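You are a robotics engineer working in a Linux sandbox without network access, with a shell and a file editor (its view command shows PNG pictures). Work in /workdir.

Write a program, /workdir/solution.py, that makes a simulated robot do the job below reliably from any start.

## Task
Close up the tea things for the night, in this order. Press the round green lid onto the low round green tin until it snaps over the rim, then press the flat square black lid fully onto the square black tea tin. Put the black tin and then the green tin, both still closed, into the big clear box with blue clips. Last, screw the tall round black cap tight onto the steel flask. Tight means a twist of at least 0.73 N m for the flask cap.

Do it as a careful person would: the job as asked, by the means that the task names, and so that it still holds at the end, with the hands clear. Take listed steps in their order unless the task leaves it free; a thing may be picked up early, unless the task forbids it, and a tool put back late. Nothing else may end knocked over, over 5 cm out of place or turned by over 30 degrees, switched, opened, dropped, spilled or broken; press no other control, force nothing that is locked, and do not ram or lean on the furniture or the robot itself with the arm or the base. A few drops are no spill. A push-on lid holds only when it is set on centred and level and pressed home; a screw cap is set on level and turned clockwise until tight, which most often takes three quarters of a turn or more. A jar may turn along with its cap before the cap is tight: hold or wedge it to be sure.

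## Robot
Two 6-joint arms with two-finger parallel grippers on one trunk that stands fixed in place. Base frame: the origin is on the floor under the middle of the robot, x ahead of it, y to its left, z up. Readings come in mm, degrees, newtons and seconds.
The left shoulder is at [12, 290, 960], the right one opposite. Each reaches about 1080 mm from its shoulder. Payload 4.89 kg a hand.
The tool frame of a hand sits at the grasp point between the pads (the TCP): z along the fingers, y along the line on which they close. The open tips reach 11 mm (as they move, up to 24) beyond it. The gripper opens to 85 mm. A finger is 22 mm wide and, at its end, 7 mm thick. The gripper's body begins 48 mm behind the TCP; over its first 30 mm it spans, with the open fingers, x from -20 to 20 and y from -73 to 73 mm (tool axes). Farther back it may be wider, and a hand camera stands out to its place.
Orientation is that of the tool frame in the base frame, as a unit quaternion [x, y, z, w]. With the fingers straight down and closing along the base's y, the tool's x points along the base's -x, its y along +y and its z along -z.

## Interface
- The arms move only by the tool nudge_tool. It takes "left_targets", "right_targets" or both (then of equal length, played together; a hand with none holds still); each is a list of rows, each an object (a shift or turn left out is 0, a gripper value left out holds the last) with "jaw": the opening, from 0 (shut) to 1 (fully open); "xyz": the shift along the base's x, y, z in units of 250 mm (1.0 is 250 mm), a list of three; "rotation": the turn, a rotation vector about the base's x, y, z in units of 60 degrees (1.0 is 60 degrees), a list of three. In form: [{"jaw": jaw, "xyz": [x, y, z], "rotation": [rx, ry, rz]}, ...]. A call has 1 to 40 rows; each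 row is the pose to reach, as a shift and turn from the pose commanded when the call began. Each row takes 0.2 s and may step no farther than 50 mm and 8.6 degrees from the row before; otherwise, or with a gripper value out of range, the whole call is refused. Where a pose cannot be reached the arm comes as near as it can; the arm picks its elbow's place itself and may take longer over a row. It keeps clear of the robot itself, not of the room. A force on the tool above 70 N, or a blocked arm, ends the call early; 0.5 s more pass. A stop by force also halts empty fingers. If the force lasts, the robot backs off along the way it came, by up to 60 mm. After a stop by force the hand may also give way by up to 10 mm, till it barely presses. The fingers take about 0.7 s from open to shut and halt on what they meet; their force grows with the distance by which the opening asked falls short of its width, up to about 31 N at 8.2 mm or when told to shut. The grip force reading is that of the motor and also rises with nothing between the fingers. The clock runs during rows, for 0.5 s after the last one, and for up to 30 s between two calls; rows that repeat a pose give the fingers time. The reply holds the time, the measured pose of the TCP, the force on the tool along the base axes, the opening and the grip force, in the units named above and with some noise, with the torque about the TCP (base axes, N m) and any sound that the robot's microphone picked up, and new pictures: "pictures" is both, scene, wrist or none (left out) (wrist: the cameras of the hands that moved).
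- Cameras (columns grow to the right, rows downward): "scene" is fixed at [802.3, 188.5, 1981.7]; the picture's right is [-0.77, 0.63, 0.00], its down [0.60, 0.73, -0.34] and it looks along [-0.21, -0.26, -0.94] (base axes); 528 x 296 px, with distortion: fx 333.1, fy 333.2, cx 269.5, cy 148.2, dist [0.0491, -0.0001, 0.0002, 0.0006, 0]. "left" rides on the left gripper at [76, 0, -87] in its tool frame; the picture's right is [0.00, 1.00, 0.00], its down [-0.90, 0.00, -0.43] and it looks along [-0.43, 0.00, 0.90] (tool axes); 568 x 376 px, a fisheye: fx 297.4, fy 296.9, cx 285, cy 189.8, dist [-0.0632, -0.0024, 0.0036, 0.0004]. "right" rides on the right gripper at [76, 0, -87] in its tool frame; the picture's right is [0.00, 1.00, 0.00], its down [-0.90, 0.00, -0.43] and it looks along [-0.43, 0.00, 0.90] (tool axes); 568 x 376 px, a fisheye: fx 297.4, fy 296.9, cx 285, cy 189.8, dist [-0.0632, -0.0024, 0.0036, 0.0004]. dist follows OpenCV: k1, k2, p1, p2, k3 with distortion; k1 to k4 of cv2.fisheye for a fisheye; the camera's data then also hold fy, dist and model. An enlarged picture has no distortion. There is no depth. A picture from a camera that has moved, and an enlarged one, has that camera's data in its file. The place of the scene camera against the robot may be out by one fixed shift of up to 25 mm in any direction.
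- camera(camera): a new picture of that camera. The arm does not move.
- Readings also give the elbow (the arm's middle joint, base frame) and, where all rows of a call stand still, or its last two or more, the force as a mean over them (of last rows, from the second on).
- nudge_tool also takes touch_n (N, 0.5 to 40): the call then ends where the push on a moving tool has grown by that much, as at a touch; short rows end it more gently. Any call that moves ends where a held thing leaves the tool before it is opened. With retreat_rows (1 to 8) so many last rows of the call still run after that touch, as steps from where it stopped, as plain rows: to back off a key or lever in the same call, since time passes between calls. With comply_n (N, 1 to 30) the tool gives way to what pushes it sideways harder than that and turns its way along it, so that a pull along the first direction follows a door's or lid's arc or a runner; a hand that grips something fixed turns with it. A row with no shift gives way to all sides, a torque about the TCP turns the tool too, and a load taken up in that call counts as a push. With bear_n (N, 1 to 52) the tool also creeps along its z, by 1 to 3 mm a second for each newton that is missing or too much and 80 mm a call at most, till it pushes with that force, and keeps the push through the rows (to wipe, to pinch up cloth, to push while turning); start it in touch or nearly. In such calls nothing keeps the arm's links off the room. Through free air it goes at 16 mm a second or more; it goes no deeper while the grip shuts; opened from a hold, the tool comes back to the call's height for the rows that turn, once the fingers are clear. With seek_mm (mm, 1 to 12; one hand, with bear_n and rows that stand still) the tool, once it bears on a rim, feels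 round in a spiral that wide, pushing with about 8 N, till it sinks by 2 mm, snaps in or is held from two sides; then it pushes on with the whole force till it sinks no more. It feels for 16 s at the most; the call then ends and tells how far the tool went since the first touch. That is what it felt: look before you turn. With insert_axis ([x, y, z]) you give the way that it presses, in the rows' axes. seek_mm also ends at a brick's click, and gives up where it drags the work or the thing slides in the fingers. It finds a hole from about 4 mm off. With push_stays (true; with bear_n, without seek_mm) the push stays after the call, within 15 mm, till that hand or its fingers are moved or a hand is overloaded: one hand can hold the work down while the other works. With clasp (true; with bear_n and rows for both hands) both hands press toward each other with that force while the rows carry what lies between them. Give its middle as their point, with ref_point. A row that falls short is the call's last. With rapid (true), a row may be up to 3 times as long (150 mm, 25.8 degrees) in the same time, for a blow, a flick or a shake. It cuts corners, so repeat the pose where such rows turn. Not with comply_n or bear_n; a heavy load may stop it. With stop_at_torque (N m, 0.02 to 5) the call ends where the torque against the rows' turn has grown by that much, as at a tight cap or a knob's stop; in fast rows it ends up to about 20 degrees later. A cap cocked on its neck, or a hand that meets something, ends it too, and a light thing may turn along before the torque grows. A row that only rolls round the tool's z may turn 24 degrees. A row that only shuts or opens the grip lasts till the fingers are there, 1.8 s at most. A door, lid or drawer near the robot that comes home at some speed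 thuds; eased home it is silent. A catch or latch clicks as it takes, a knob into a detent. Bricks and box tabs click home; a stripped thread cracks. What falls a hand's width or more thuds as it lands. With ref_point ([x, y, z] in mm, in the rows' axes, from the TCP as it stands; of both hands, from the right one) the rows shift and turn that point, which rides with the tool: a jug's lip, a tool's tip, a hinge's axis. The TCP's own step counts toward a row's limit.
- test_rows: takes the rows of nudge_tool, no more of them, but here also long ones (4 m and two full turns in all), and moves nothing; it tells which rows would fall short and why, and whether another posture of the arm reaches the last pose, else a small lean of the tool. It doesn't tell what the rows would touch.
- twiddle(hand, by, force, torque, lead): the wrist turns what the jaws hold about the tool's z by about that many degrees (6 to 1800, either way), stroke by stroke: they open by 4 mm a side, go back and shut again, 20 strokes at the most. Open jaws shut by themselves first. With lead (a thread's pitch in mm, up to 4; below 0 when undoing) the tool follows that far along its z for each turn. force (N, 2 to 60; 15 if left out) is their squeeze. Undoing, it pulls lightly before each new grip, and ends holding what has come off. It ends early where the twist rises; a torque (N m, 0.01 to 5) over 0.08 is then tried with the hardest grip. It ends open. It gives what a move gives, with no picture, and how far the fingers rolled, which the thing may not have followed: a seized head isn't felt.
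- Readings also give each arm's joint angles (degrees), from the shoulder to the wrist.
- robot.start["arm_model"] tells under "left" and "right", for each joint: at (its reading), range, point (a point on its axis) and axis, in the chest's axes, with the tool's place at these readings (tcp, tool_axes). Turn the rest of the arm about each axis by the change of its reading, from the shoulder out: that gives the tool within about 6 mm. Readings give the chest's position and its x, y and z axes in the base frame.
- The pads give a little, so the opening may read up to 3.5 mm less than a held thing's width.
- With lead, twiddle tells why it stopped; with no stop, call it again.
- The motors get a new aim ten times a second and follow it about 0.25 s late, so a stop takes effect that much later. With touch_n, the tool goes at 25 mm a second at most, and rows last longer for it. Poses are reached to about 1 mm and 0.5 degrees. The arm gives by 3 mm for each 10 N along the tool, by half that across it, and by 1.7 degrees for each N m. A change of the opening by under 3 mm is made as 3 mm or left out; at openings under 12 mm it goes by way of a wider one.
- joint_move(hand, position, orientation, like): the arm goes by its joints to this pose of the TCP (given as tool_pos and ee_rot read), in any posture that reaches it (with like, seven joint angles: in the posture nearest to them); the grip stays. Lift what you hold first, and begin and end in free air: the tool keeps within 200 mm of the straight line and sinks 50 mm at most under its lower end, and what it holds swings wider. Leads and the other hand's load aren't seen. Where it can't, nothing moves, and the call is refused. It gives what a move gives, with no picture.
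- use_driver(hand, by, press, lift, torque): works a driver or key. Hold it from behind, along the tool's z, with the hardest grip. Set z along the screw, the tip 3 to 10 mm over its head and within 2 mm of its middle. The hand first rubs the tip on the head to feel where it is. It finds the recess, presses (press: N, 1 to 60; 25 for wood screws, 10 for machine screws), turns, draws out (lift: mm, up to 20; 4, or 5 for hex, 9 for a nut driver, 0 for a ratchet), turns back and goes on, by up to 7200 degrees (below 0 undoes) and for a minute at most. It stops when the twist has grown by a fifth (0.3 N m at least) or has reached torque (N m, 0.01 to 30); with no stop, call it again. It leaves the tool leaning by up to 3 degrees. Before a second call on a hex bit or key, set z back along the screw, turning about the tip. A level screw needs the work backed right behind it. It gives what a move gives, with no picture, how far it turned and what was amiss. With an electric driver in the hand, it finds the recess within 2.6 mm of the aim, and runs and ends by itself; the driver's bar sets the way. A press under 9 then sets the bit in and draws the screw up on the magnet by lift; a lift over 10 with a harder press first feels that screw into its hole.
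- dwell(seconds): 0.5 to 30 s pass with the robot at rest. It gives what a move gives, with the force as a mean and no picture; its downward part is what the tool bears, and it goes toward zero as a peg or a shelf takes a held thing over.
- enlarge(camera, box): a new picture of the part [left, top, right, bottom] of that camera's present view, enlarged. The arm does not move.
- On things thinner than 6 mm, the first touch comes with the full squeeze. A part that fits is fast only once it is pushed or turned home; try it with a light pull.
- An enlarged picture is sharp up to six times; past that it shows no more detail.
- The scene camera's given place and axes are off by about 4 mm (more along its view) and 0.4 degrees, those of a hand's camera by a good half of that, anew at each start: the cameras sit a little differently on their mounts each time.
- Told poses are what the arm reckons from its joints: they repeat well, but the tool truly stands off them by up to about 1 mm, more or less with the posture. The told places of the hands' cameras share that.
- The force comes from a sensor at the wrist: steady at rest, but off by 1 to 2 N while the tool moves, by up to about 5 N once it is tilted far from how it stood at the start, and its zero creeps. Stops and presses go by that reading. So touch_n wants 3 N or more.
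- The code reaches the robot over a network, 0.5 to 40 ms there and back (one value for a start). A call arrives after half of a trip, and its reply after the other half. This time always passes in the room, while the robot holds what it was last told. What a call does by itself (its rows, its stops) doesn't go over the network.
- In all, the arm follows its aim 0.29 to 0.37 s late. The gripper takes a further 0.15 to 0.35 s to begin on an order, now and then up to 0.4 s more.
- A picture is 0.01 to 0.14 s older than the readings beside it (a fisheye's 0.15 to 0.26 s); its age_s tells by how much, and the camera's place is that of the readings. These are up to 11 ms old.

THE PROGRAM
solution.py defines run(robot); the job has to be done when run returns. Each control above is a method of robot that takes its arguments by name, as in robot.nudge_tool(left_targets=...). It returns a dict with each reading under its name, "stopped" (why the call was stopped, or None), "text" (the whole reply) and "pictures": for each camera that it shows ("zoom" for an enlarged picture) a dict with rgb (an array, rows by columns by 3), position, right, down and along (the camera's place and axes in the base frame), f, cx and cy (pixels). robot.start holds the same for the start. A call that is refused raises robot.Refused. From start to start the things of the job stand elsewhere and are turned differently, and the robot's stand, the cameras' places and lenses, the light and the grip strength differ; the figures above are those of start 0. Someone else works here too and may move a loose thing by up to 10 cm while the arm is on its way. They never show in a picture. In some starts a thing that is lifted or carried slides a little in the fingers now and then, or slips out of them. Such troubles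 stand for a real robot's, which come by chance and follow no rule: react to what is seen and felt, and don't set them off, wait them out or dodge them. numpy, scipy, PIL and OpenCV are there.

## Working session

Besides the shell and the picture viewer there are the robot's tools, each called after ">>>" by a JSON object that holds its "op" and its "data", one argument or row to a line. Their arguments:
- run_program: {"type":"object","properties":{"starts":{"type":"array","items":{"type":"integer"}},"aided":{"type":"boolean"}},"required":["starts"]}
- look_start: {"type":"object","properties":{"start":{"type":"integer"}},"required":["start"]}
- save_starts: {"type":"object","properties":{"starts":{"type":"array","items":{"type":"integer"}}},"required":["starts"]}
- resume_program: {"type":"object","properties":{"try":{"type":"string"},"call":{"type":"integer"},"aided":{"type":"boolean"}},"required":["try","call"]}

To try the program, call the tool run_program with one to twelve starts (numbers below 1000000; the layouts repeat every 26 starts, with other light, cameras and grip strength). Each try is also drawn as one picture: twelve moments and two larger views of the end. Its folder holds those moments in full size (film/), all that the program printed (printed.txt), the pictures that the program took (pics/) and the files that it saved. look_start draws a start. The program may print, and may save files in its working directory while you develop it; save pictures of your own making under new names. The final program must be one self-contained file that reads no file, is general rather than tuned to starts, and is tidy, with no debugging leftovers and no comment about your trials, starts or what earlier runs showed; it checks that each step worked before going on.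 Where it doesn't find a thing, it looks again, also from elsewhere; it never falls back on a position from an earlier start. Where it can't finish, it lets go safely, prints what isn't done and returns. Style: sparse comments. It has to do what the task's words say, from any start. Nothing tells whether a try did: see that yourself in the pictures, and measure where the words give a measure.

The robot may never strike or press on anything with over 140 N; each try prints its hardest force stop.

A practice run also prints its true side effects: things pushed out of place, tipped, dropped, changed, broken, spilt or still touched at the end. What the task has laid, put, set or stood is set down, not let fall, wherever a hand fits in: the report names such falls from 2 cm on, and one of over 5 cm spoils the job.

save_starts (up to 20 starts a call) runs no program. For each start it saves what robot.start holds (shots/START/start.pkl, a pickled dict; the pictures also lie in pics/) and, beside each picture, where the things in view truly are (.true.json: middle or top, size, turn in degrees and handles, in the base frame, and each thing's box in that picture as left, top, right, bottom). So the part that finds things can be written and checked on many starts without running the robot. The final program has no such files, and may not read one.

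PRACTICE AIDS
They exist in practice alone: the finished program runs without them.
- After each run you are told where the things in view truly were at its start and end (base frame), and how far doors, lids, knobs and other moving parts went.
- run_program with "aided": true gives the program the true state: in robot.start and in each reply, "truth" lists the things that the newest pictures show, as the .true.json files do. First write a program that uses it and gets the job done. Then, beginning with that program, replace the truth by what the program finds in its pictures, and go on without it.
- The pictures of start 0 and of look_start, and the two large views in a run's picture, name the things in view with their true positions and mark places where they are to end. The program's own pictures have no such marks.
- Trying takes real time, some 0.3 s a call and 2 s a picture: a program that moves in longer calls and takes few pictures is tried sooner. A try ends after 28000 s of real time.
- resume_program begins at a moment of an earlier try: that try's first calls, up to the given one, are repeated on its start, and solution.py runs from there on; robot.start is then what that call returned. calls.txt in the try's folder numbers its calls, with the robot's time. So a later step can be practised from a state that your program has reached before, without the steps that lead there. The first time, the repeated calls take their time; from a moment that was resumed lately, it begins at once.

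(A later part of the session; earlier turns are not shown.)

```bash
cd /workdir && cat src/40_vision.py src/60_sight.py
```

```text
# ---------------------------------------------------------------- pictures

LENS = np.array([76.0, 0.0, -87.0])
LENS_AXES = np.array([[0, 1, 0], [-0.902, 0, -0.432], [-0.432, 0, 0.902]])


class View:
    """A hand camera's picture. `mount` is the camera's estimated error: a turn (degrees) and a shift."""

    def __init__(self, picture, mount, opening):
        self.camera, self.mount = picture, mount
        self.position = np.asarray(picture["position"], float)
        self.axes = np.array([picture["right"], picture["down"], picture["along"]], float)
        self.colour = cv2.GaussianBlur(picture["rgb"].astype(np.float32), (0, 0), 0.7)
        self.tone = np.log(self.colour + 14)
        slope = np.hypot(cv2.Sobel(self.tone, -1, 1, 0), cv2.Sobel(self.tone, -1, 0, 1)) / 8
        self.contrast = np.sqrt((slope ** 2).mean(2))
        self.free = np.zeros(self.contrast.shape, np.uint8)
        self.free[2:-2, 2:-2] = 1
        rows, columns = np.indices(self.free.shape)
        self.free[np.hypot(columns - picture["cx"], rows - picture["cy"]) > 0.94 * picture["f"]] = 0
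        links = [(0, s * y, z, 15) for s in (-1, 1) for y, z in ((opening / 2 + 4, -30), (38, -42), (26, -55))]
        for ball in np.concatenate([*hand_balls(opening), links]):
            if ball[2] > -75:
                centre = self.position + LENS_AXES @ (ball[:3] - LENS) @ self.axes
                radius = picture["f"] * (ball[3] + 1.5) / np.linalg.norm(centre - self.position)
                cv2.circle(self.free, np.int32(self.project(centre)).tolist(), int(radius), 0, -1)

    def project(self, points, mount=None):
        mount = self.mount if mount is None else mount
        axes = Rotation.from_rotvec(mount[:3], degrees=True).as_matrix() @ self.axes
        x, y, z = np.moveaxis((points - self.position) @ axes.T + mount[3:], -1, 0)
        c, k = self.camera, self.camera["dist"]
        r = np.hypot(x, y) + 1e-9
        t = np.minimum(np.arctan2(r, z), 1.3)
        scale = t * (1 + t * t * (k[0] + t * t * (k[1] + t * t * (k[2] + t * t * k[3])))) / r
        return np.stack([c["cx"] + c["f"] * x * scale, c["cy"] + c["fy"] * y * scale], -1)

    @staticmethod
    def read(image, pixels):
        pixels = pixels.astype(np.float32)
        return cv2.remap(image, pixels[..., 0], pixels[..., 1], cv2.INTER_LINEAR)

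    def hide(self, points):
        """Mask what lies behind these points' hull."""
        cv2.fillConvexPoly(self.free, cv2.convexHull(np.int32(self.project(points))), 0)


def colour_match(name, rgb, around):
    """How well a mean colour, and the grey level around it, fit a kind of thing (0 to 1)."""
    red, green, blue = np.moveaxis(rgb, -1, 0)
    total = red + green + blue + 12
    greenness = (green - np.maximum(red, blue)) / total
    chroma = (rgb.max(-1) - rgb.min(-1)) / total
    shade = total / (3 * around + 12)
    if name == "green":
        return np.clip((greenness - 0.025) / 0.05, 0, 1)
    plain = np.clip((0.075 - greenness) / 0.03, 0, 1) * np.clip((0.26 - chroma) / 0.08, 0, 1)
    if name == "black":
        return plain * np.clip((0.9 - shade) / 0.25, 0, 1)
    return plain * np.clip((1.35 - shade) / 0.4, 0, 1) if name == "hollow" else plain


def search(views, kind, low, high, cell=2.5, foot=BENCH, best=4):
    """The likeliest places of a kind of thing in a region, as (score, Thing): where the pictures,
    laid into the plane of its rim, show that rim and its colour."""
    rim, colour = KINDS[kind].rim, KINDS[kind].colour
    half = int(math.hypot(rim.half_x, rim.half_y) / cell) + 8
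    xs, ys = (np.arange(a - half * cell, b + half * cell, cell) for a, b in zip(low, high))
    plane = np.stack(np.broadcast_arrays(xs[:, None], ys, foot + rim.height), -1)
    grid = np.arange(-half, half + 1) * cell
    radius = np.hypot(*np.meshgrid(grid, grid))
    inside, ring = radius < 0.8 * min(rim.half_x, rim.half_y), abs(radius - max(rim.half_x, rim.half_y) - 14) < 6

    def blend(image, kernel):
        return cv2.filter2D(image, -1, (kernel / kernel.sum()).astype(np.float32), borderType=cv2.BORDER_CONSTANT)

    edges, seen = np.zeros(plane.shape[:2] + (2,), np.float32), np.zeros(plane.shape[:2], np.float32)
    match, weight = seen.copy(), seen.copy()
    for view in views:
        pixels = view.project(plane)
        free = cv2.erode(view.read(view.free, pixels), np.ones((3, 3))).astype(np.float32)
        if not free.any():
            continue
        pixel = np.linalg.norm(view.position - plane.mean((0, 1))) / view.camera["f"]
        tone = view.read(cv2.GaussianBlur(view.tone, (0, 0), max(0.3, 0.4 * cell / pixel)), pixels)
        gx, gy = cv2.Sobel(tone, -1, 0, 1), cv2.Sobel(tone, -1, 1, 0)
        doubled = np.stack([(gx * gx - gy * gy).sum(2), (2 * gx * gy).sum(2)], -1)
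        contrast = cv2.dilate(view.contrast, np.ones((int(cell / pixel) + 1,) * 2))
        strength = view.read(contrast ** 2 / (contrast ** 2 + 0.03 ** 2), pixels)
        edges += doubled * (free * strength / (np.linalg.norm(doubled, axis=2) + 1e-6))[..., None]
        seen += free
        rgb, cover = view.read(view.colour, pixels) * free[..., None], blend(free, inside)
        around = blend(rgb.mean(2), ring) / (blend(free, ring) + 1e-3)
        match += cover * colour_match(colour, blend(rgb, inside) / (cover[..., None] + 1e-3), around)
        weight += cover
    match = np.maximum(match, 0) / np.maximum(weight, 0.3)

    yaws = [0.0] if rim.round else np.arange(-rim.period / 2, rim.period / 2, 3.0 if kind == "box" else 6.0)
    lines = [rim, KINDS[kind].hem] if colour == "clear" else [rim]
    points, normals = np.concatenate([line.outline(int(16 * (rim.half_x + rim.half_y) / cell)) for line in lines], 1)
    scores = []
    for yaw in yaws:
        at = tuple(np.round(points @ turn2(yaw).T / cell + half).astype(int).T)
        facing = 2 * (np.arctan2(normals[:, 1], normals[:, 0]) + math.radians(yaw))
        kernels = np.zeros((3, len(grid), len(grid)), np.float32)
        for kernel, values in zip(kernels, (np.cos(facing), np.sin(facing), 1.0)):
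            np.add.at(kernel, at, values / len(points))
        along, across, cover = (cv2.filter2D(image, -1, kernel, borderType=cv2.BORDER_CONSTANT)
                                for image, kernel in zip((edges[..., 0], edges[..., 1], seen), kernels))
        scores.append((along + across) / np.maximum(cover + 0.15 * (len(views) - 1), 0.7))
    scores = np.array(scores)[:, half:-half, half:-half]
    peak = scores.max(0) * match[half:-half, half:-half]
    found = []
    for _ in range(best):
        i, j = np.unravel_index(peak.argmax(), peak.shape)
        if peak[i, j] <= 0:
            break
        found.append((float(peak[i, j]), Thing(kind, xs[half + i], ys[half + j], yaws[scores[:, i, j].argmax()], foot)))
        cv2.circle(peak, (int(j), int(i)), int(35 / cell), 0, -1)
    if kind in UPRIGHT:  # a flat rim is only a rough guide to a fallen thing
        fits = [refine(views, thing, (24.0, 14.0, 8.0, 4.0, 2.0, 1.2)) for _, thing in found]
        return [(quality - 0.3, thing) for thing, quality in fits]
    return found


def lying_outline(kind, eye, count):
    """The outline that a thing on its side, its top toward +x, casts from an eye onto the level of its axis."""
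    spec, canvas = KINDS[UPRIGHT[kind]], np.zeros((900, 900), np.uint8)
    wall = KINDS[UPRIGHT[kind].removeprefix("closed ")].rim
    for part in ([(wall, 0), (wall, wall.height)], [(spec.hem, spec.hem.height), (spec.rim, spec.rim.height)]):
        points = np.array([(at - spec.body.height / 2, y, z) for ring, at in part for y, z in ring.outline(60)[0]])
        cast = eye[:2] + (points - eye)[:, :2] * eye[2] / (eye[2] - points[:, 2:])
        cv2.fillConvexPoly(canvas, cv2.convexHull(np.int32(3 * cast + 450.5)), 1)
    loop = cv2.findContours(canvas, cv2.RETR_EXTERNAL, cv2.CHAIN_APPROX_NONE)[0][0][:, 0]
    points = np.c_[(loop[np.arange(count) * len(loop) // count] - 450) / 3, np.zeros(count)]
    tangents = np.roll(points, 1, 0) - np.roll(points, -1, 0)
    tangents /= np.linalg.norm(tangents, axis=1, keepdims=True)
    return points, np.cross(tangents, UP), tangents


def outline_points(kind, turn, top, eye, count=120):
    """The sharpest edges of a thing whose rim has this turn (a matrix) and middle, in the thing's own
    axes: the rim, or the hem where a cover's wall faces the eye, or the flanks for an eye below the
    rim. Also their outward normals and their directions."""
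    spec, eye = KINDS[kind], (eye - top) @ turn
    if kind.startswith("lying"):
        return lying_outline(kind, eye, count)
    if eye[2] < 0:
        radius = spec.body.half_x
        opening = math.degrees(math.acos(radius / np.linalg.norm(eye[:2])))
        flanks = [np.r_[turn2(side * opening) @ eye[:2] / np.linalg.norm(eye[:2]), 0] for side in (-1, 1)]
        normals = np.repeat(flanks, count // 2, axis=0)
        heights = np.tile(np.linspace(50, 220, count // 2), 2) - spec.rim.height
        return radius * normals + heights[:, None] * UP, normals, np.tile(UP, (count, 1))
    points, normals = (np.c_[a, np.zeros(count)] for a in spec.rim.outline(count))
    if spec.hem is not None:
        drop, flare = spec.rim.height - spec.hem.height, spec.hem.half_x - spec.rim.half_x
        hem = np.c_[spec.hem.outline(count)[0], np.full(count, -drop)]
        if spec.colour == "clear":
            points, normals = np.r_[points, hem], np.r_[normals, normals]
        else:
            facing = ((eye - points) * normals).sum(1) > -eye[2] * flare / drop
            points[facing] = hem[facing]
    return points, normals, np.cross(UP, normals)


def find_edges(view, points, normals, tangents, reach, colour):
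    """For each point, the pixel of the best edge within `reach` mm across the outline, the direction
    across it, a weight that is 0 where no edge shows, and whether the point is in sight."""
    pixels = view.project(points)
    tangent = view.project(points + tangents) - pixels
    across = tangent[:, ::-1] * [1, -1] / np.linalg.norm(tangent, axis=1, keepdims=True)
    scale = ((view.project(points + normals) - pixels) * across).sum(1)
    across *= np.sign(scale)[:, None]
    span = max(1.5, reach * np.median(np.abs(scale)))
    offsets = np.arange(-math.ceil(span) - 3, math.ceil(span) + 3.01, 0.25)
    probes = pixels[:, None] + offsets[:, None] * across[:, None]
    sideways = 0.9 * across[:, None, ::-1] * [1, -1]
    profile = sum(view.read(view.tone, probes + k * sideways) for k in (-1, 0, 1)) / 3
    slope = 4 * gaussian_filter1d(profile, 2.0, axis=1, order=1)
    power = np.sqrt((slope ** 2).mean(2))
    peaks = (power >= np.roll(power, 1, 1)) & (power > np.roll(power, -1, 1)) & (np.abs(offsets) <= span)
    if colour == "black":
        peaks &= slope.sum(2) > 0
    merit = peaks * np.sqrt(power) * np.exp(-0.5 * (offsets / span) ** 2)
    if colour == "printed":  # the outermost edge, not that of a label
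        merit += peaks * (power > 0.04) * (offsets + 2 * span)
    row, at = np.arange(len(points)), np.clip(merit.argmax(1), 1, len(offsets) - 2)
    before, here, after = (power[row, at + k] for k in (-1, 0, 1))
    offset = offsets[at] + 0.125 * np.clip((before - after) / np.minimum(before - 2 * here + after, -1e-9), -1, 1)
    visible = view.read(view.free, pixels[None])[0] > 0
    weight = visible * merit.any(1) * np.clip((here - 0.012) / 0.04, 0, 1)
    return pixels + offset[:, None] * across, across, weight, visible


def fit_outline(views, kind, place, start, spread, reaches=(5.0, 2.5, 1.2), own_mounts=False):
    """Fit parameters so that a thing's outline lies on the pictures' edges. `place` makes the turn and
    the middle of its top face of them; `spread` is how far each may plausibly be from `start`. With
    `own_mounts` the last six are the camera's mount. Gives them, and the share of the outline that fits."""
    start, spread = np.array(start, float), np.array(spread, float)
    params = start.copy()
    for reach in reaches:
        turn, top = place(params)
        found = []
        for view in views:
            if own_mounts:
                view.mount = params[-6:]
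            points, normals, tangents = outline_points(kind, turn, top, view.position)
            colour = KINDS[kind].colour if view.position[2] > top[2] else None
            edges = find_edges(view, points @ turn.T + top, normals @ turn.T, tangents @ turn.T, reach, colour)
            found.append((view, points, *edges))

        def misses(p):
            turn, top = place(p)
            return np.concatenate([((view.project(points @ turn.T + top, p[-6:] if own_mounts else None) - edges)
                                    * across).sum(1) for view, points, edges, across, _, _ in found])

        weight, visible = (np.concatenate([f[i] for f in found]) for i in (4, 5))
        soft = 0.6 * reach

        def residuals(p):
            miss = misses(p)
            return np.r_[0.4 * weight * miss / np.sqrt(1 + (miss / soft) ** 2) ** 0.8, (p - start) / spread]

        params = least_squares(residuals, params, x_scale=np.minimum(spread, 1.0), max_nfev=15).x
    fits = (weight > 0.2) & (np.abs(misses(params)) < 1.3)
    return params, fits.sum() / max(visible.sum(), 0.5 * len(visible))


def turn3(yaw, tilt_x=0.0, tilt_y=0.0):
    return Rotation.from_euler("ZXY", [yaw, tilt_x, tilt_y], degrees=True).as_matrix()


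def refine(views, thing, reaches=(5.0, 2.5, 1.2), depth_error=0.3):
    """The exact place of a thing at rest, and how well its outline fits."""
    spread = [20, 20, depth_error, 0.01 if thing.rim.round else 20]
    starts = [(0, 0, 0), (0, 0, 180)] if thing.kind.startswith("lying") else [(0, 0, 0)]
    if thing.kind == "box":  # its rim's two edges are easily taken for each other
        starts, reaches = product((-7, 0, 7), (-7, 0, 7), [0]), (3.5, 2.0, 1.2)
    fits = [fit_outline(views, thing.kind, lambda p: (turn3(p[3]), p[:3]),
                        [*(thing.rim_middle + [dx, dy, 0]), thing.yaw + turn], spread, reaches)
            for dx, dy, turn in starts]
    params, quality = max(fits, key=lambda fit: fit[1])
    return thing.at(params, yaw=params[3], foot=params[2] - thing.rim.height), quality


class Floor:
    """What lies on the box's floor, told by the edges in pictures of it."""

    def __init__(self, views, box):
        self.grid = np.mgrid[-128:129:2, -78:79:2].transpose(1, 2, 0).astype(float)
        plane = np.dstack([box.xy + self.grid @ turn2(box.yaw).T, np.full(self.grid.shape[:2], BOX_FLOOR + 6)])
        self.edges = np.zeros(self.grid.shape[:2], complex)
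        for view in views:
            pixels = view.project(plane)
            tone = view.read(cv2.GaussianBlur(view.tone, (0, 0), 1.0), pixels).mean(2)
            slope = (cv2.Sobel(tone, -1, 0, 1) + 1j * cv2.Sobel(tone, -1, 1, 0)) / 8
            free = cv2.erode(view.read(view.free, pixels), np.ones((3, 3)))
            self.edges += free * slope ** 2 / (np.abs(slope) ** 2 + 0.08 ** 2) / len(views)

    def cost(self, place, tin):
        """How bad a place is. A tall tin wants bare floor out of the way; a low one may also rest on
        one layer of things that bears it on all sides."""
        offsets = self.grid - place
        inside = tin.distance(offsets[..., 0], offsets[..., 1]) < 0
        edges, offsets = self.edges[inside], offsets[inside]
        cover = np.abs(edges).mean()
        if tin.height > 2 * tin.half_x:
            return cover - 0.001 * np.linalg.norm(place)
        weakest = min(np.abs(edges[offsets @ turn2(angle)[:, 0] > 0.45 * tin.half_x]).mean()
                      for angle in range(0, 360, 45))
        return min(cover, 0.15 + 2 * (cover - abs(edges.mean())) - weakest) + 0.0005 * np.linalg.norm(place)


# ---------------------------------------------------------------- looking

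SEARCH_LOW, SEARCH_HIGH = (250, -480), (1120, 650)
OVERVIEWS = [[(430, 230, 1300, 0, 0), (680, 210, 1300, 0, 15), (790, 120, 1340, -165, -35)],
             [(560, 400, 1330, -40, 10), (560, 20, 1330, 0, 20), (720, 300, 1350, -150, -30)]]


class Rig:
    """The two arms and their cameras among the things."""

    def __init__(self, robot):
        self.body, self.world = Body(robot), World()
        self.things = self.world.things
        self.holds, self.mounts, self.floor, self.handled = {}, {}, None, set()

    def space(self, hand, **options):
        load = self.holds[hand].hull() if hand in self.holds else None
        return self.world.space(hand, self.body.pose(other(hand)), load, **options)

    def access(self, hand, poses, thing, without, near=None):
        room, pose = self.world.access(hand, poses, thing, without, self.body.pose(other(hand)), near)
        if room < LEAST_ROOM - 2:
            raise Trouble(f"the {hand} hand has no room at the {thing.kind}")
        return pose

    def way(self, hand, pose, climb_cost):
        way = Router(self.space(hand), self.body.aim[hand], pose, climb_cost).find()
        if way is None:
            raise Trouble(f"the {hand} arm has no clear way")
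        return way

    def go(self, hand, pose):
        climb_cost, step = (4, 26) if hand in self.holds else (0, 42)
        self.body.follow(hand, self.way(hand, pose, climb_cost)[1:], step)

    def park(self, hand):
        if leg_length(self.body.aim[hand], PARKED[hand]) > 20:
            self.go(hand, PARKED[hand])

    def look(self, hand, name=None):
        """A picture, with what is held and what may stand in front of the named thing masked out."""
        picture = self.body.call("camera", camera=hand)["pictures"][hand]
        view = View(picture, self.mounts.get(hand, np.zeros(6)), self.body.width(hand))
        if hand in self.holds:
            pose = self.body.pose(hand)
            if self.holds[hand].origin.kind not in UPRIGHT:
                self.check_hold(self.holds[hand], pose, view)
            view.hide(pose[:3] + rotation(pose).apply(self.holds[hand].hull()))
        if name is not None:
            level = self.things[name].rim_middle[2]
            for neighbour in self.things.keys() - {name, "box"}:
                if self.things[neighbour].top > level + 10:
                    view.hide(self.things[neighbour].hull(above=level))
        return view

    @staticmethod
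    def check_hold(hold, pose, view):
        """Measure how far a held thing has slid down, or else how it has tipped, between the pads."""
        axes, (turn, middle) = rotation(pose).as_matrix(), hold.as_gripped

        def in_tool(p):
            return turn3(0, 0, p[2]) @ turn, middle - p[0] * turn[:, 2] + [p[1], 0, 0]

        def place(p):
            turn, middle = in_tool(p)
            return axes @ turn, pose[:3] + axes @ (middle + [0, p[3], 0])

        for spread, least in (([6, 0.01, 0.01, 0.5], 0.55), ([6, 4, 6, 0.5], 0.8)):
            fits = [fit_outline([view], hold.origin.kind, place, [slid, 0, 0, 0], spread, (5, 2.5, 1.0))
                    for slid in (0, 7, 14)]
            params, quality = max(fits, key=lambda fit: fit[1] - 0.01 * np.abs(fit[0]).sum())
            if quality > least:
                hold.turn, hold.middle = in_tool(params * (np.abs(params) > 1.5))
                return

    def possible(self, name, kind):
        return postures(kind) if name in self.handled else [kind]

    def survey(self, names, needed):
        """Look over the bench with both hands for the named things, until the needed ones are found."""
        views = []
        for overview, least_closed in zip(OVERVIEWS, (0.4, 0.25)):
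            for hand in reversed(HANDS):
                self.park(other(hand))
                side = mirror(hand)[1]
                for x, y, z, spin, pitch in overview:
                    self.go(hand, make_pose((x, side * y), z, side * spin, pitch))
                    views.append(self.look(hand))
            found = self.identify(views, names, least_closed)
            missing = [name for name in needed if name not in found]
            if not missing:
                break
        for name in names:
            self.things.pop(name, None)
        self.things.update({name: replace(thing, foot=BENCH) for name, thing in found.items() if thing is not None})
        if missing:
            raise Trouble(f"the {missing[0]} is nowhere to be seen")

    def identify(self, views, names, least_closed):
        """The things by name. A cover that sits on its vessel is None."""
        def candidates(kind):
            return search(views, kind, np.maximum(SEARCH_LOW, [self.world.front - 110, -np.inf]), SEARCH_HIGH, 3.0)

        def apart(thing, others):
            return all(t.beside(thing.xy) > 20 for t in others if t and "box" not in (t.kind, thing.kind))

        known = [thing for name, thing in self.things.items() if name not in names]
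        kinds = {name: "closed " + name if name in COVERS and COVERS[name] not in names else name for name in names}
        found = {}
        scored = [(score, name, thing) for name in names for kind in self.possible(name, kinds[name])
                  for score, thing in candidates(kind)]
        for score, name, thing in sorted(scored, key=lambda entry: -entry[0]):
            least = 0.2 if thing.kind in COVERS else 0.3
            if score > least and name not in found and apart(thing, [*known, *found.values()]):
                found[name] = thing
        for vessel, cover in COVERS.items():
            if cover in names and not (vessel in found and cover in found):
                others = known + [thing for name, thing in found.items() if name not in (vessel, cover)]
                for score, thing in candidates("closed " + vessel):
                    if score > least_closed and apart(thing, others):
                        found[vessel], found[cover] = thing, None
                        break
        return found

    def recognise(self, view, name, just_seen=False):
        """The thing as one picture shows it near its old place, or None. If it was `just_seen` there
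        from elsewhere, a poorer fit will do."""
        thing, best, best_merit = self.things[name], None, 0.0
        neighbours = [t for n, t in self.things.items() if "box" not in (n, name) and t.beside(thing.xy) > 10]
        level_known = view.mount.any() and (name == "box" or thing.foot == BENCH and not self.world.boxed(thing))
        for kind in self.possible(name, thing.kind):
            for score, guess in search([view], kind, thing.xy - 140, thing.xy + 140, 2.0, thing.foot, 3):
                if score > max(0.25, best_merit) and all(t.beside(guess.xy) > 10 for t in neighbours):
                    guess, quality = refine([view], guess, depth_error=0.3 if level_known else 4.0)
                    expected = just_seen and np.linalg.norm(guess.xy - thing.xy) < 12
                    if quality > (0.5 if expected else 0.6 if name == "box" else 0.7) and score * quality > best_merit:
                        best, best_merit = replace(guess, yaw=thing.yaw) if guess.body.round else guess, score * quality
            if best:
                return replace(best, foot=thing.foot) if level_known or not view.mount.any() else best
        return None

    def locate(self, hand, name, near=None):
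        """Find a thing's exact place from close by; if it is gone, look from farther off and another side."""
        if hand not in self.mounts:
            self.calibrate(hand)
        thing, wide, just_seen = self.things[name], False, False
        if near is None:
            near = make_pose(thing.xy, thing.top + 80, middle_spin(hand, thing.xy))
        for _ in range(5):
            aside = near + [*(self.things[name].xy - thing.xy), 0, 0, 0, 0]
            self.go(hand, self.world.viewpoint(self.space(hand), name, aside, 1 + wide, hold=self.holds.get(hand)))
            view = self.look(hand, name)
            seen = self.recognise(view, name, just_seen)
            if seen is None and wide:
                break
            if seen is None:
                near = make_pose(near, near[2], near[3] + 70)
            else:
                shift, self.things[name] = np.linalg.norm(seen.xy - self.things[name].xy), seen
                if shift < 25 and not wide:
                    return view
            wide, just_seen = seen is None, seen is not None
        raise Trouble(f"the {name} is not where it was seen")

    def calibrate(self, hand):
        """Find how the camera sits on its mount, from views of one low thing from several sides."""
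        low = [name for name in self.things if self.things[name].top < BENCH + 60 and self.things[name].foot == BENCH]
        name = min(low or ["flask"], key=lambda n: abs(np.linalg.norm(self.things[n].xy - shoulder(hand)) - 550))
        self.mounts[hand] = np.zeros(6)
        try:
            views = [self.locate(hand, name)]
            thing, first = self.things[name], self.body.aim[hand]
            for spin, scale, high in ((95, 1.0, True), (0, 1.6, False), (-95, 1.0, False)):
                self.go(hand, self.world.viewpoint(self.space(hand), name, first + [0, 0, 0, spin, 0, 0], scale, high))
                views.append(self.look(hand, name))
            start, height = [thing.x, thing.y, thing.yaw, *np.zeros(6)], thing.rim_middle[2]
            spread = [20, 20, 0.01 if thing.rim.round else 20, *[0.3] * 3, *[2.5] * 3]
            params, quality = fit_outline(views, thing.kind, lambda p: (turn3(p[2]), np.r_[p[:2], height]),
                                          start, spread, (8, 5, 2.5, 1.2, 0.8), own_mounts=True)
            if quality < 0.75:
                raise Trouble(f"the views of the {name} do not agree")
        except Trouble:
            del self.mounts[hand]
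            raise
        self.mounts[hand], self.things[name] = params[3:], thing.at(params, yaw=params[2])

    def follow_box(self, view):
        """Take the box's new place from a partial view of it, if it has clearly been moved."""
        box, seen = self.things["box"], self.recognise(view, "box")
        if seen and np.linalg.norm(seen.xy - box.xy) > 12 and refine([view], box)[1] < 0.55:
            self.things["box"] = seen

    def study_box(self, hand):
        """Measure the box and see what lies in it."""
        box = self.things["box"]
        spin = box.yaw + (90 if hand == "right" else -90)
        views = [self.locate(hand, "box", make_pose(box.xy, box.top + 120, spin - turn)) for turn in (0, spin)]
        self.things["box"] = replace(refine(views, self.things["box"])[0], foot=BENCH)
        self.floor = Floor(views, self.things["box"])
```

```bash
cd /workdir && cat src/50_plans.py
```

```text
# ---------------------------------------------------------------- plans

PARKED = {hand: make_pose((np.array([300, 560, 0]) * mirror(hand))[:2], 1250) for hand in HANDS}
PITCHES = (0, 12, -12, 24, -24, 36, -36)
SIDE_RUN_UP, FLASK_GRIP = 90.0, 195.0
SHUT_TIP, TURN_RISE, PIVOT = 24.0, 65.0, 18.0
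Capping = namedtuple("Capping", "carrier holder flask_spot cap_spot")


def closed(thing):
    return replace(thing, kind="closed " + thing.kind)


def seat(vessel, cover):
    """A vessel's cover as it sits when it is home."""
    return replace(vessel, kind=cover, foot=closed(vessel).top - KINDS[cover].body.height)


def yaws(thing):
    return np.arange(0, 360, 15.0) if thing.body.round else thing.yaw + np.arange(0, 360, thing.body.period)


def postures(kind):
    """This kind, and the others that the same thing may show as after a fall."""
    upright = UPRIGHT.get(kind, kind)
    return [kind] + [k for k in (upright, *UPRIGHT) if k != kind and UPRIGHT.get(k, k) == upright]


def grips(thing, pitch):
    """The poses that hold a thing from above."""
    slant = math.radians(pitch)
    z = thing.top - KINDS[thing.kind].depth + 11 * (math.cos(slant) + abs(math.sin(slant)))
    return np.array([make_pose(thing.xy, z, spin, pitch) for spin in yaws(thing)])


def presses(thing, pitch):
    """The poses that put the shut fingertips on the middle of a thing's top."""
    poses = np.array([make_pose(thing.xy, thing.top, spin, pitch) for spin in range(0, 360, 15)])
    poses[:, :3] -= rotation(poses).apply([11 * np.sign(pitch), 0, SHUT_TIP])
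    return poses


def swings(thing, spin):
    """Where to grip a fallen thing and where to let go of it, in turns, to swing it upright about the pads.
    A lid is stood on its edge so that it leans over; another upturned thing goes by way of its side."""
    if thing.kind.endswith("lid"):
        off_centre, pitch, height = (4, 54, 42) if thing.body.round else (20, 59, 54)
        xy = thing.xy + off_centre * turn2(spin)[:, 0]
        return np.array([make_pose(xy, grips(thing, -57)[0, 2], spin, -57), make_pose(xy, BENCH + height, spin, pitch)])
    length, radius = KINDS[UPRIGHT.get(thing.kind, thing.kind)].body.height, thing.body.half_y
    xy, heights, pitches = thing.xy, [PIVOT, radius - 3, radius, length - PIVOT - 3], [-50, 40, -50, 40]
    if not thing.body.round:
        to_top = turn2(thing.yaw)[:, 0]
        xy, heights = xy + (length / 2 - PIVOT) * to_top, heights[2:]
        pitches = [-50, 40] if to_top @ turn2(spin)[:, 0] > 0 else [40, -50]
    poses = np.array([make_pose(xy, BENCH + height, spin, pitch) for height, pitch in zip(heights, pitches)])
    poses[:, :3] -= rotation(poses).apply([0, 0, 8])
    return poses


def side_grips(flask):
    return np.array([make_pose(flask.xy - 2 * turn2(spin)[:, 0], flask.foot + FLASK_GRIP, spin, 76)
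                     for spin in np.arange(-90, 91, 7.5)])


def stroke_limits(hand, xy):
    """The highest and the lowest spin that the wrist can comfortably take here."""
    middle = middle_spin(hand, xy)
    return middle + 158, middle - 158


class Hold:
    """A thing in a hand: its axes and the middle of its rim, in tool axes."""

    def __init__(self, name, thing, pose):
        self.name, self.origin = name, thing
        back = rotation(pose).inv()
        self.turn = back.as_matrix() @ turn3(thing.yaw)
        self.middle = back.apply(thing.rim_middle - pose[:3]) * [1, 0, 1]
        self.as_gripped = self.turn, self.middle

    def hull(self):
        return Thing(self.origin.kind, 0, 0, 0, -self.origin.rim.height).hull() @ self.turn.T + self.middle

    def thing(self, pose):
        """Where the thing is with the hand at this pose."""
        middle, axes = pose[:3] + rotation(pose).apply(self.middle), rotation(pose).as_matrix() @ self.turn
        yaw = math.degrees(math.atan2(axes[1, 0], axes[0, 0]))
        return self.origin.at(middle, yaw=yaw, foot=middle[2] - self.origin.rim.height)

    def placings(self, goal):
        """The poses that stand the thing level at the goal."""
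        turns = [Rotation.from_matrix(turn3(yaw) @ self.turn.T) for yaw in yaws(goal)]
        return np.array([pose_of(goal.rim_middle - turn.apply(self.middle), turn) for turn in turns])


class World:
    """Where the things are believed to be, and how the arms can get at them."""

    def __init__(self):
        self.things, self.front, self.fence, self.work_area = {}, 0.0, None, None

    def mark_out(self):
        """Bound the part of the bench that is known to be bare. Its edge may lie just before the nearest thing."""
        places = [thing.xy for thing in self.things.values()]
        self.front = min(x for x, _ in places)
        sides = ConvexHull(places + [(self.front - 1, y) for _, y in places]).equations - [0, 0, 30]
        self.work_area = np.r_[sides, [[-1, 0, self.front + 10]]]
        self.fence = ConvexHull(places + [(0, 700), (0, -700)]).equations

    def changed(self, name, thing):
        world = copy.copy(self)
        world.things = {**self.things, name: thing}
        return world

    def space(self, hand, other_pose=None, load=None, without=(), target=None, open_box=False):
        things = [OpenBox(**vars(thing)) if open_box and name == "box" else thing
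                  for name, thing in self.things.items() if name not in without]
        return Space(hand, things, self.fence, PARKED[other(hand)] if other_pose is None else other_pose, load, target)

    def access(self, hand, poses, thing, without, other_pose=None, near=None):
        """The easiest of the poses at a thing, and the room that it leaves."""
        space = self.space(hand, other_pose, without=without, target=thing, open_box=True)
        return space.easiest(poses, SIDE_RUN_UP if poses[0, 4] > 60 else self.run_up(thing) + 35, near)

    def run_up(self, thing):
        """How far a thing has to rise to be clear of what it stands in or on."""
        around = [t for t in self.things.values() if t.beside(thing.xy) < 0 and t.kind != thing.kind]
        return 15 + max([0] + [t.top - thing.foot for t in around])

    def carry(self, name, goal, onto=None):
        """The best (room, hand, pitch) for taking a thing to a goal in one grip."""
        thing, best, best_merit = self.things[name], (-np.inf, None, 0), -np.inf
        slant_cost = 1.5 if thing.body.height < 20 else 0.4  # slanted pads catch little of a flat lid
        for pitch in PITCHES:
            for hand in HANDS:
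                room = self.access(hand, grips(thing, pitch), thing, [name])[0]
                if room >= LEAST_ROOM:
                    room = min(room, self.access(hand, grips(goal, pitch), goal, [name, onto])[0])
                stretch = max(np.linalg.norm(t.xy - shoulder(hand)) for t in (thing, goal))
                merit = room - slant_cost * abs(pitch) - 0.004 * stretch
                if room >= LEAST_ROOM and merit > best_merit:
                    best, best_merit = (room, hand, pitch), merit
        return best

    def free_spots(self, name, margin):
        """Bare places on the bench among the things, the nearest first."""
        thing = self.things[name]
        grid = np.mgrid[300:1000:20, -400:600:20].reshape(2, -1).T.astype(float)
        free = (grid @ self.work_area[:, :2].T + self.work_area[:, 2]).max(1) < 0
        for neighbour in self.things.keys() - {name}:
            free &= self.things[neighbour].beside(grid) > thing.body.half_x + margin
        return [thing.at(xy, foot=BENCH) for xy in sorted(grid[free], key=lambda xy: np.linalg.norm(xy - thing.xy))]

    def elsewhere(self, name, serves):
        """The nearest place for a thing such that the world then `serves`, or None."""
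        return next((spot for spot in self.free_spots(name, 50)[::3] if serves(self.changed(name, spot))), None)

    def in_reach(self, thing, without):
        return any(self.access(hand, grips(thing, pitch), thing, without)[0] >= FAIR_ROOM
                   for pitch in PITCHES for hand in HANDS)

    def flask_access(self, hand):
        flask = self.things["flask"]
        return self.access(hand, side_grips(flask), flask, ["flask"])

    def relay(self, name, goal, onto=None):
        """A place to set a thing down on its way to a goal that no single grip serves."""
        best, best_merit = None, -np.inf
        detour = [(np.linalg.norm(spot.xy - self.things[name].xy) + np.linalg.norm(spot.xy - goal.xy), spot)
                  for spot in self.free_spots(name, 45)]
        for length, spot in sorted(detour, key=lambda pair: pair[0])[:180:2]:
            if AMPLE_ROOM - 0.05 * length < best_merit:
                break
            second, _, pitch = self.changed(name, spot).carry(name, goal, onto)
            if second >= LEAST_ROOM:
                first, _, first_pitch = self.carry(name, spot)
                merit = (first + second) / 2 - 0.4 * (abs(pitch) + abs(first_pitch)) - 0.05 * length
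                if merit > best_merit:
                    best, best_merit = spot, merit
        return best

    def turnover(self, name, hands=HANDS):
        """The best (room, hand, poses) of the `swings` for a fallen thing."""
        options = []
        for hand in hands:
            space = self.space(hand, without=[name])
            for spin in yaws(self.things[name]):
                poses = [unwound(hand, pose) for pose in swings(self.things[name], spin)]
                way = sampled([raised(pose, dz) for pose in poses for dz in (TURN_RISE, 0, TURN_RISE)])
                options.append((space.gaps(way).min(), hand, poses))
        return max(options, key=lambda option: option[0])

    def turning_room(self, holder):
        """The room for one hand to hold the flask while the other turns its cap, and the holder's grip."""
        flask, turner = self.things["flask"], other(holder)
        spins = np.linspace(*stroke_limits(turner, flask.xy), 12)
        turning = np.array([make_pose(flask.xy, flask.foot + z, spin) for z in (290, 372) for spin in spins])
        if not arm_links(turner, turning)[0].all():
            return -np.inf, None
        room, grip = self.flask_access(holder)
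        return min(room, self.space(turner, grip, without=["flask"]).gaps(turning).min()), grip

    def capping(self, carriers, holders=HANDS):
        """The best plan for capping the flask. Moving the flask far, passing it to the other hand and
        moving the cap aside all count against a plan."""
        flask, best, best_merit = self.things["flask"], None, -np.inf

        def cap_room(world):
            cap = world.things.get("cap")
            world = world.changed("flask", spot)
            return world.access(other(holder), grips(cap, 0), cap, ["cap"], grip)[0] if cap else AMPLE_ROOM

        for carrier, holder in sorted(product(carriers, holders), key=lambda pair: pair[0] != pair[1]):
            at_home = self.flask_access(carrier)[0]
            for spot in [flask] + self.free_spots("flask", 50) if at_home >= LEAST_ROOM else []:
                cost = 0.04 * np.linalg.norm(spot.xy - flask.xy) + 30 * (carrier != holder)
                if at_home - cost < best_merit:
                    break
                staged = self.changed("flask", spot)
                room, grip = staged.turning_room(holder)
                if room >= LEAST_ROOM and carrier != holder:
                    room = min(room, staged.flask_access(carrier)[0])
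                if room < LEAST_ROOM:
                    continue
                room, at_cap, aside = min(room, at_home), cap_room(self), None
                merit = min(room, at_cap) - cost if at_cap >= LEAST_ROOM else room - cost - 60
                if merit > best_merit and at_cap < LEAST_ROOM:
                    aside = self.elsewhere("cap", lambda world: cap_room(world) >= FAIR_ROOM)
                if merit > best_merit and (at_cap >= LEAST_ROOM or aside):
                    best, best_merit = Capping(carrier, holder, spot, aside), merit
        if best is None:
            raise Trouble("there is no place where both hands get at the flask")
        return best

    def viewpoint(self, space, name, near, scale=1.0, high=False, hold=None):
        """A pose near `near` from which the hand's camera has a clear view of a thing's rim. The thing
        shows `high` in the picture if that is asked for, or if what the hand holds fills the rest."""
        thing, high = self.things[name], high or hold is not None
        turns = np.array([[0, 0, 0, near[3] + spin, pitch, 0] for spin in range(-180, 180, 15)
                          for pitch in (*PITCHES, 48, -48)], float)
        ways = rotation(turns)
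        tipped = 0 if hold is None else np.degrees(np.arccos(np.minimum(ways.apply(hold.turn[:, 2])[:, 2], 1)))
        others = [t for n, t in self.things.items() if n != name and t.top > thing.top]
        best, best_cost = None, np.inf
        for farther in (1.0, 1.25, 1.6):
            if name == "box":
                depth, aside = math.sqrt(scale) * farther * (360 if high else 290), 0.2 if high else 0.33
            else:
                depth, aside = scale * farther * (187 if high else 165), 0.1 if high else 0.3
            sight = np.array([-aside * depth, 0, depth])
            poses = turns + np.c_[thing.rim_middle - ways.apply(LENS + sight), np.zeros((len(turns), 3))]
            poses = np.array([unwound(space.hand, pose) for pose in poses])
            rays = -ways.apply(sight)
            slant = np.degrees(np.arccos(rays[:, 2] / np.linalg.norm(sight)))
            gaps = space.gaps(poses, bench=True)
            cost = np.maximum(slant - 20, 0) + 2 * np.maximum(AMPLE_ROOM + 5 - gaps, 0) + 40 * (farther - 1)
            cost += 0.05 * leg_length(poses, near) + np.maximum(tipped - 13, 0)
            for neighbour in others:
                line = thing.rim_middle + rays[:, None] * np.array([0.1, 0.3, 0.5, 0.7])[:, None]
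                cost += np.maximum(35 - neighbour.distance(line).min(1), 0)
            cost[gaps < 10] = np.inf
            if cost.min() < best_cost:
                best, best_cost = poses[cost.argmin()], cost.min()
        if best is None:
            raise Trouble(f"there is no place from which to look at the {name}")
        return best

    def box_spot(self, name, floor):
        """Where a tin goes in the box, in the box's axes."""
        body, box = KINDS[name].body, self.things["box"]
        grid = np.mgrid[-120:121:4, -60:61:3].reshape(2, -1).T.astype(float)
        fits = BOX_INSIDE.distance(*np.moveaxis(grid[:, None] + body.outline(24)[0], -1, 0)).max(1) < -2
        for neighbour in self.things.keys() - {name, "box"}:
            fits &= self.things[neighbour].beside(box.xy + grid @ turn2(box.yaw).T) > body.half_x + 13
        places = sorted(grid[fits], key=lambda place: floor.cost(place, body))
        for least in (FAIR_ROOM, LEAST_ROOM):
            for place in places[:500]:
                goal = self.in_box(name, place)
                if any(self.access(hand, grips(goal, 0), goal, [name])[0] >= least for hand in HANDS):
                    return place
        raise Trouble(f"there is no room in the box for the {name}")

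    def boxed(self, thing):
        """Whether a thing is within the box's walls."""
        return "box" in self.things and BOX_INSIDE.distance(*self.things["box"].local(thing.xy)) < -15

    def in_box(self, name, offset):
        box = self.things["box"]
        return Thing("closed " + name, *(box.xy + turn2(box.yaw) @ offset), box.yaw, BOX_FLOOR)
```

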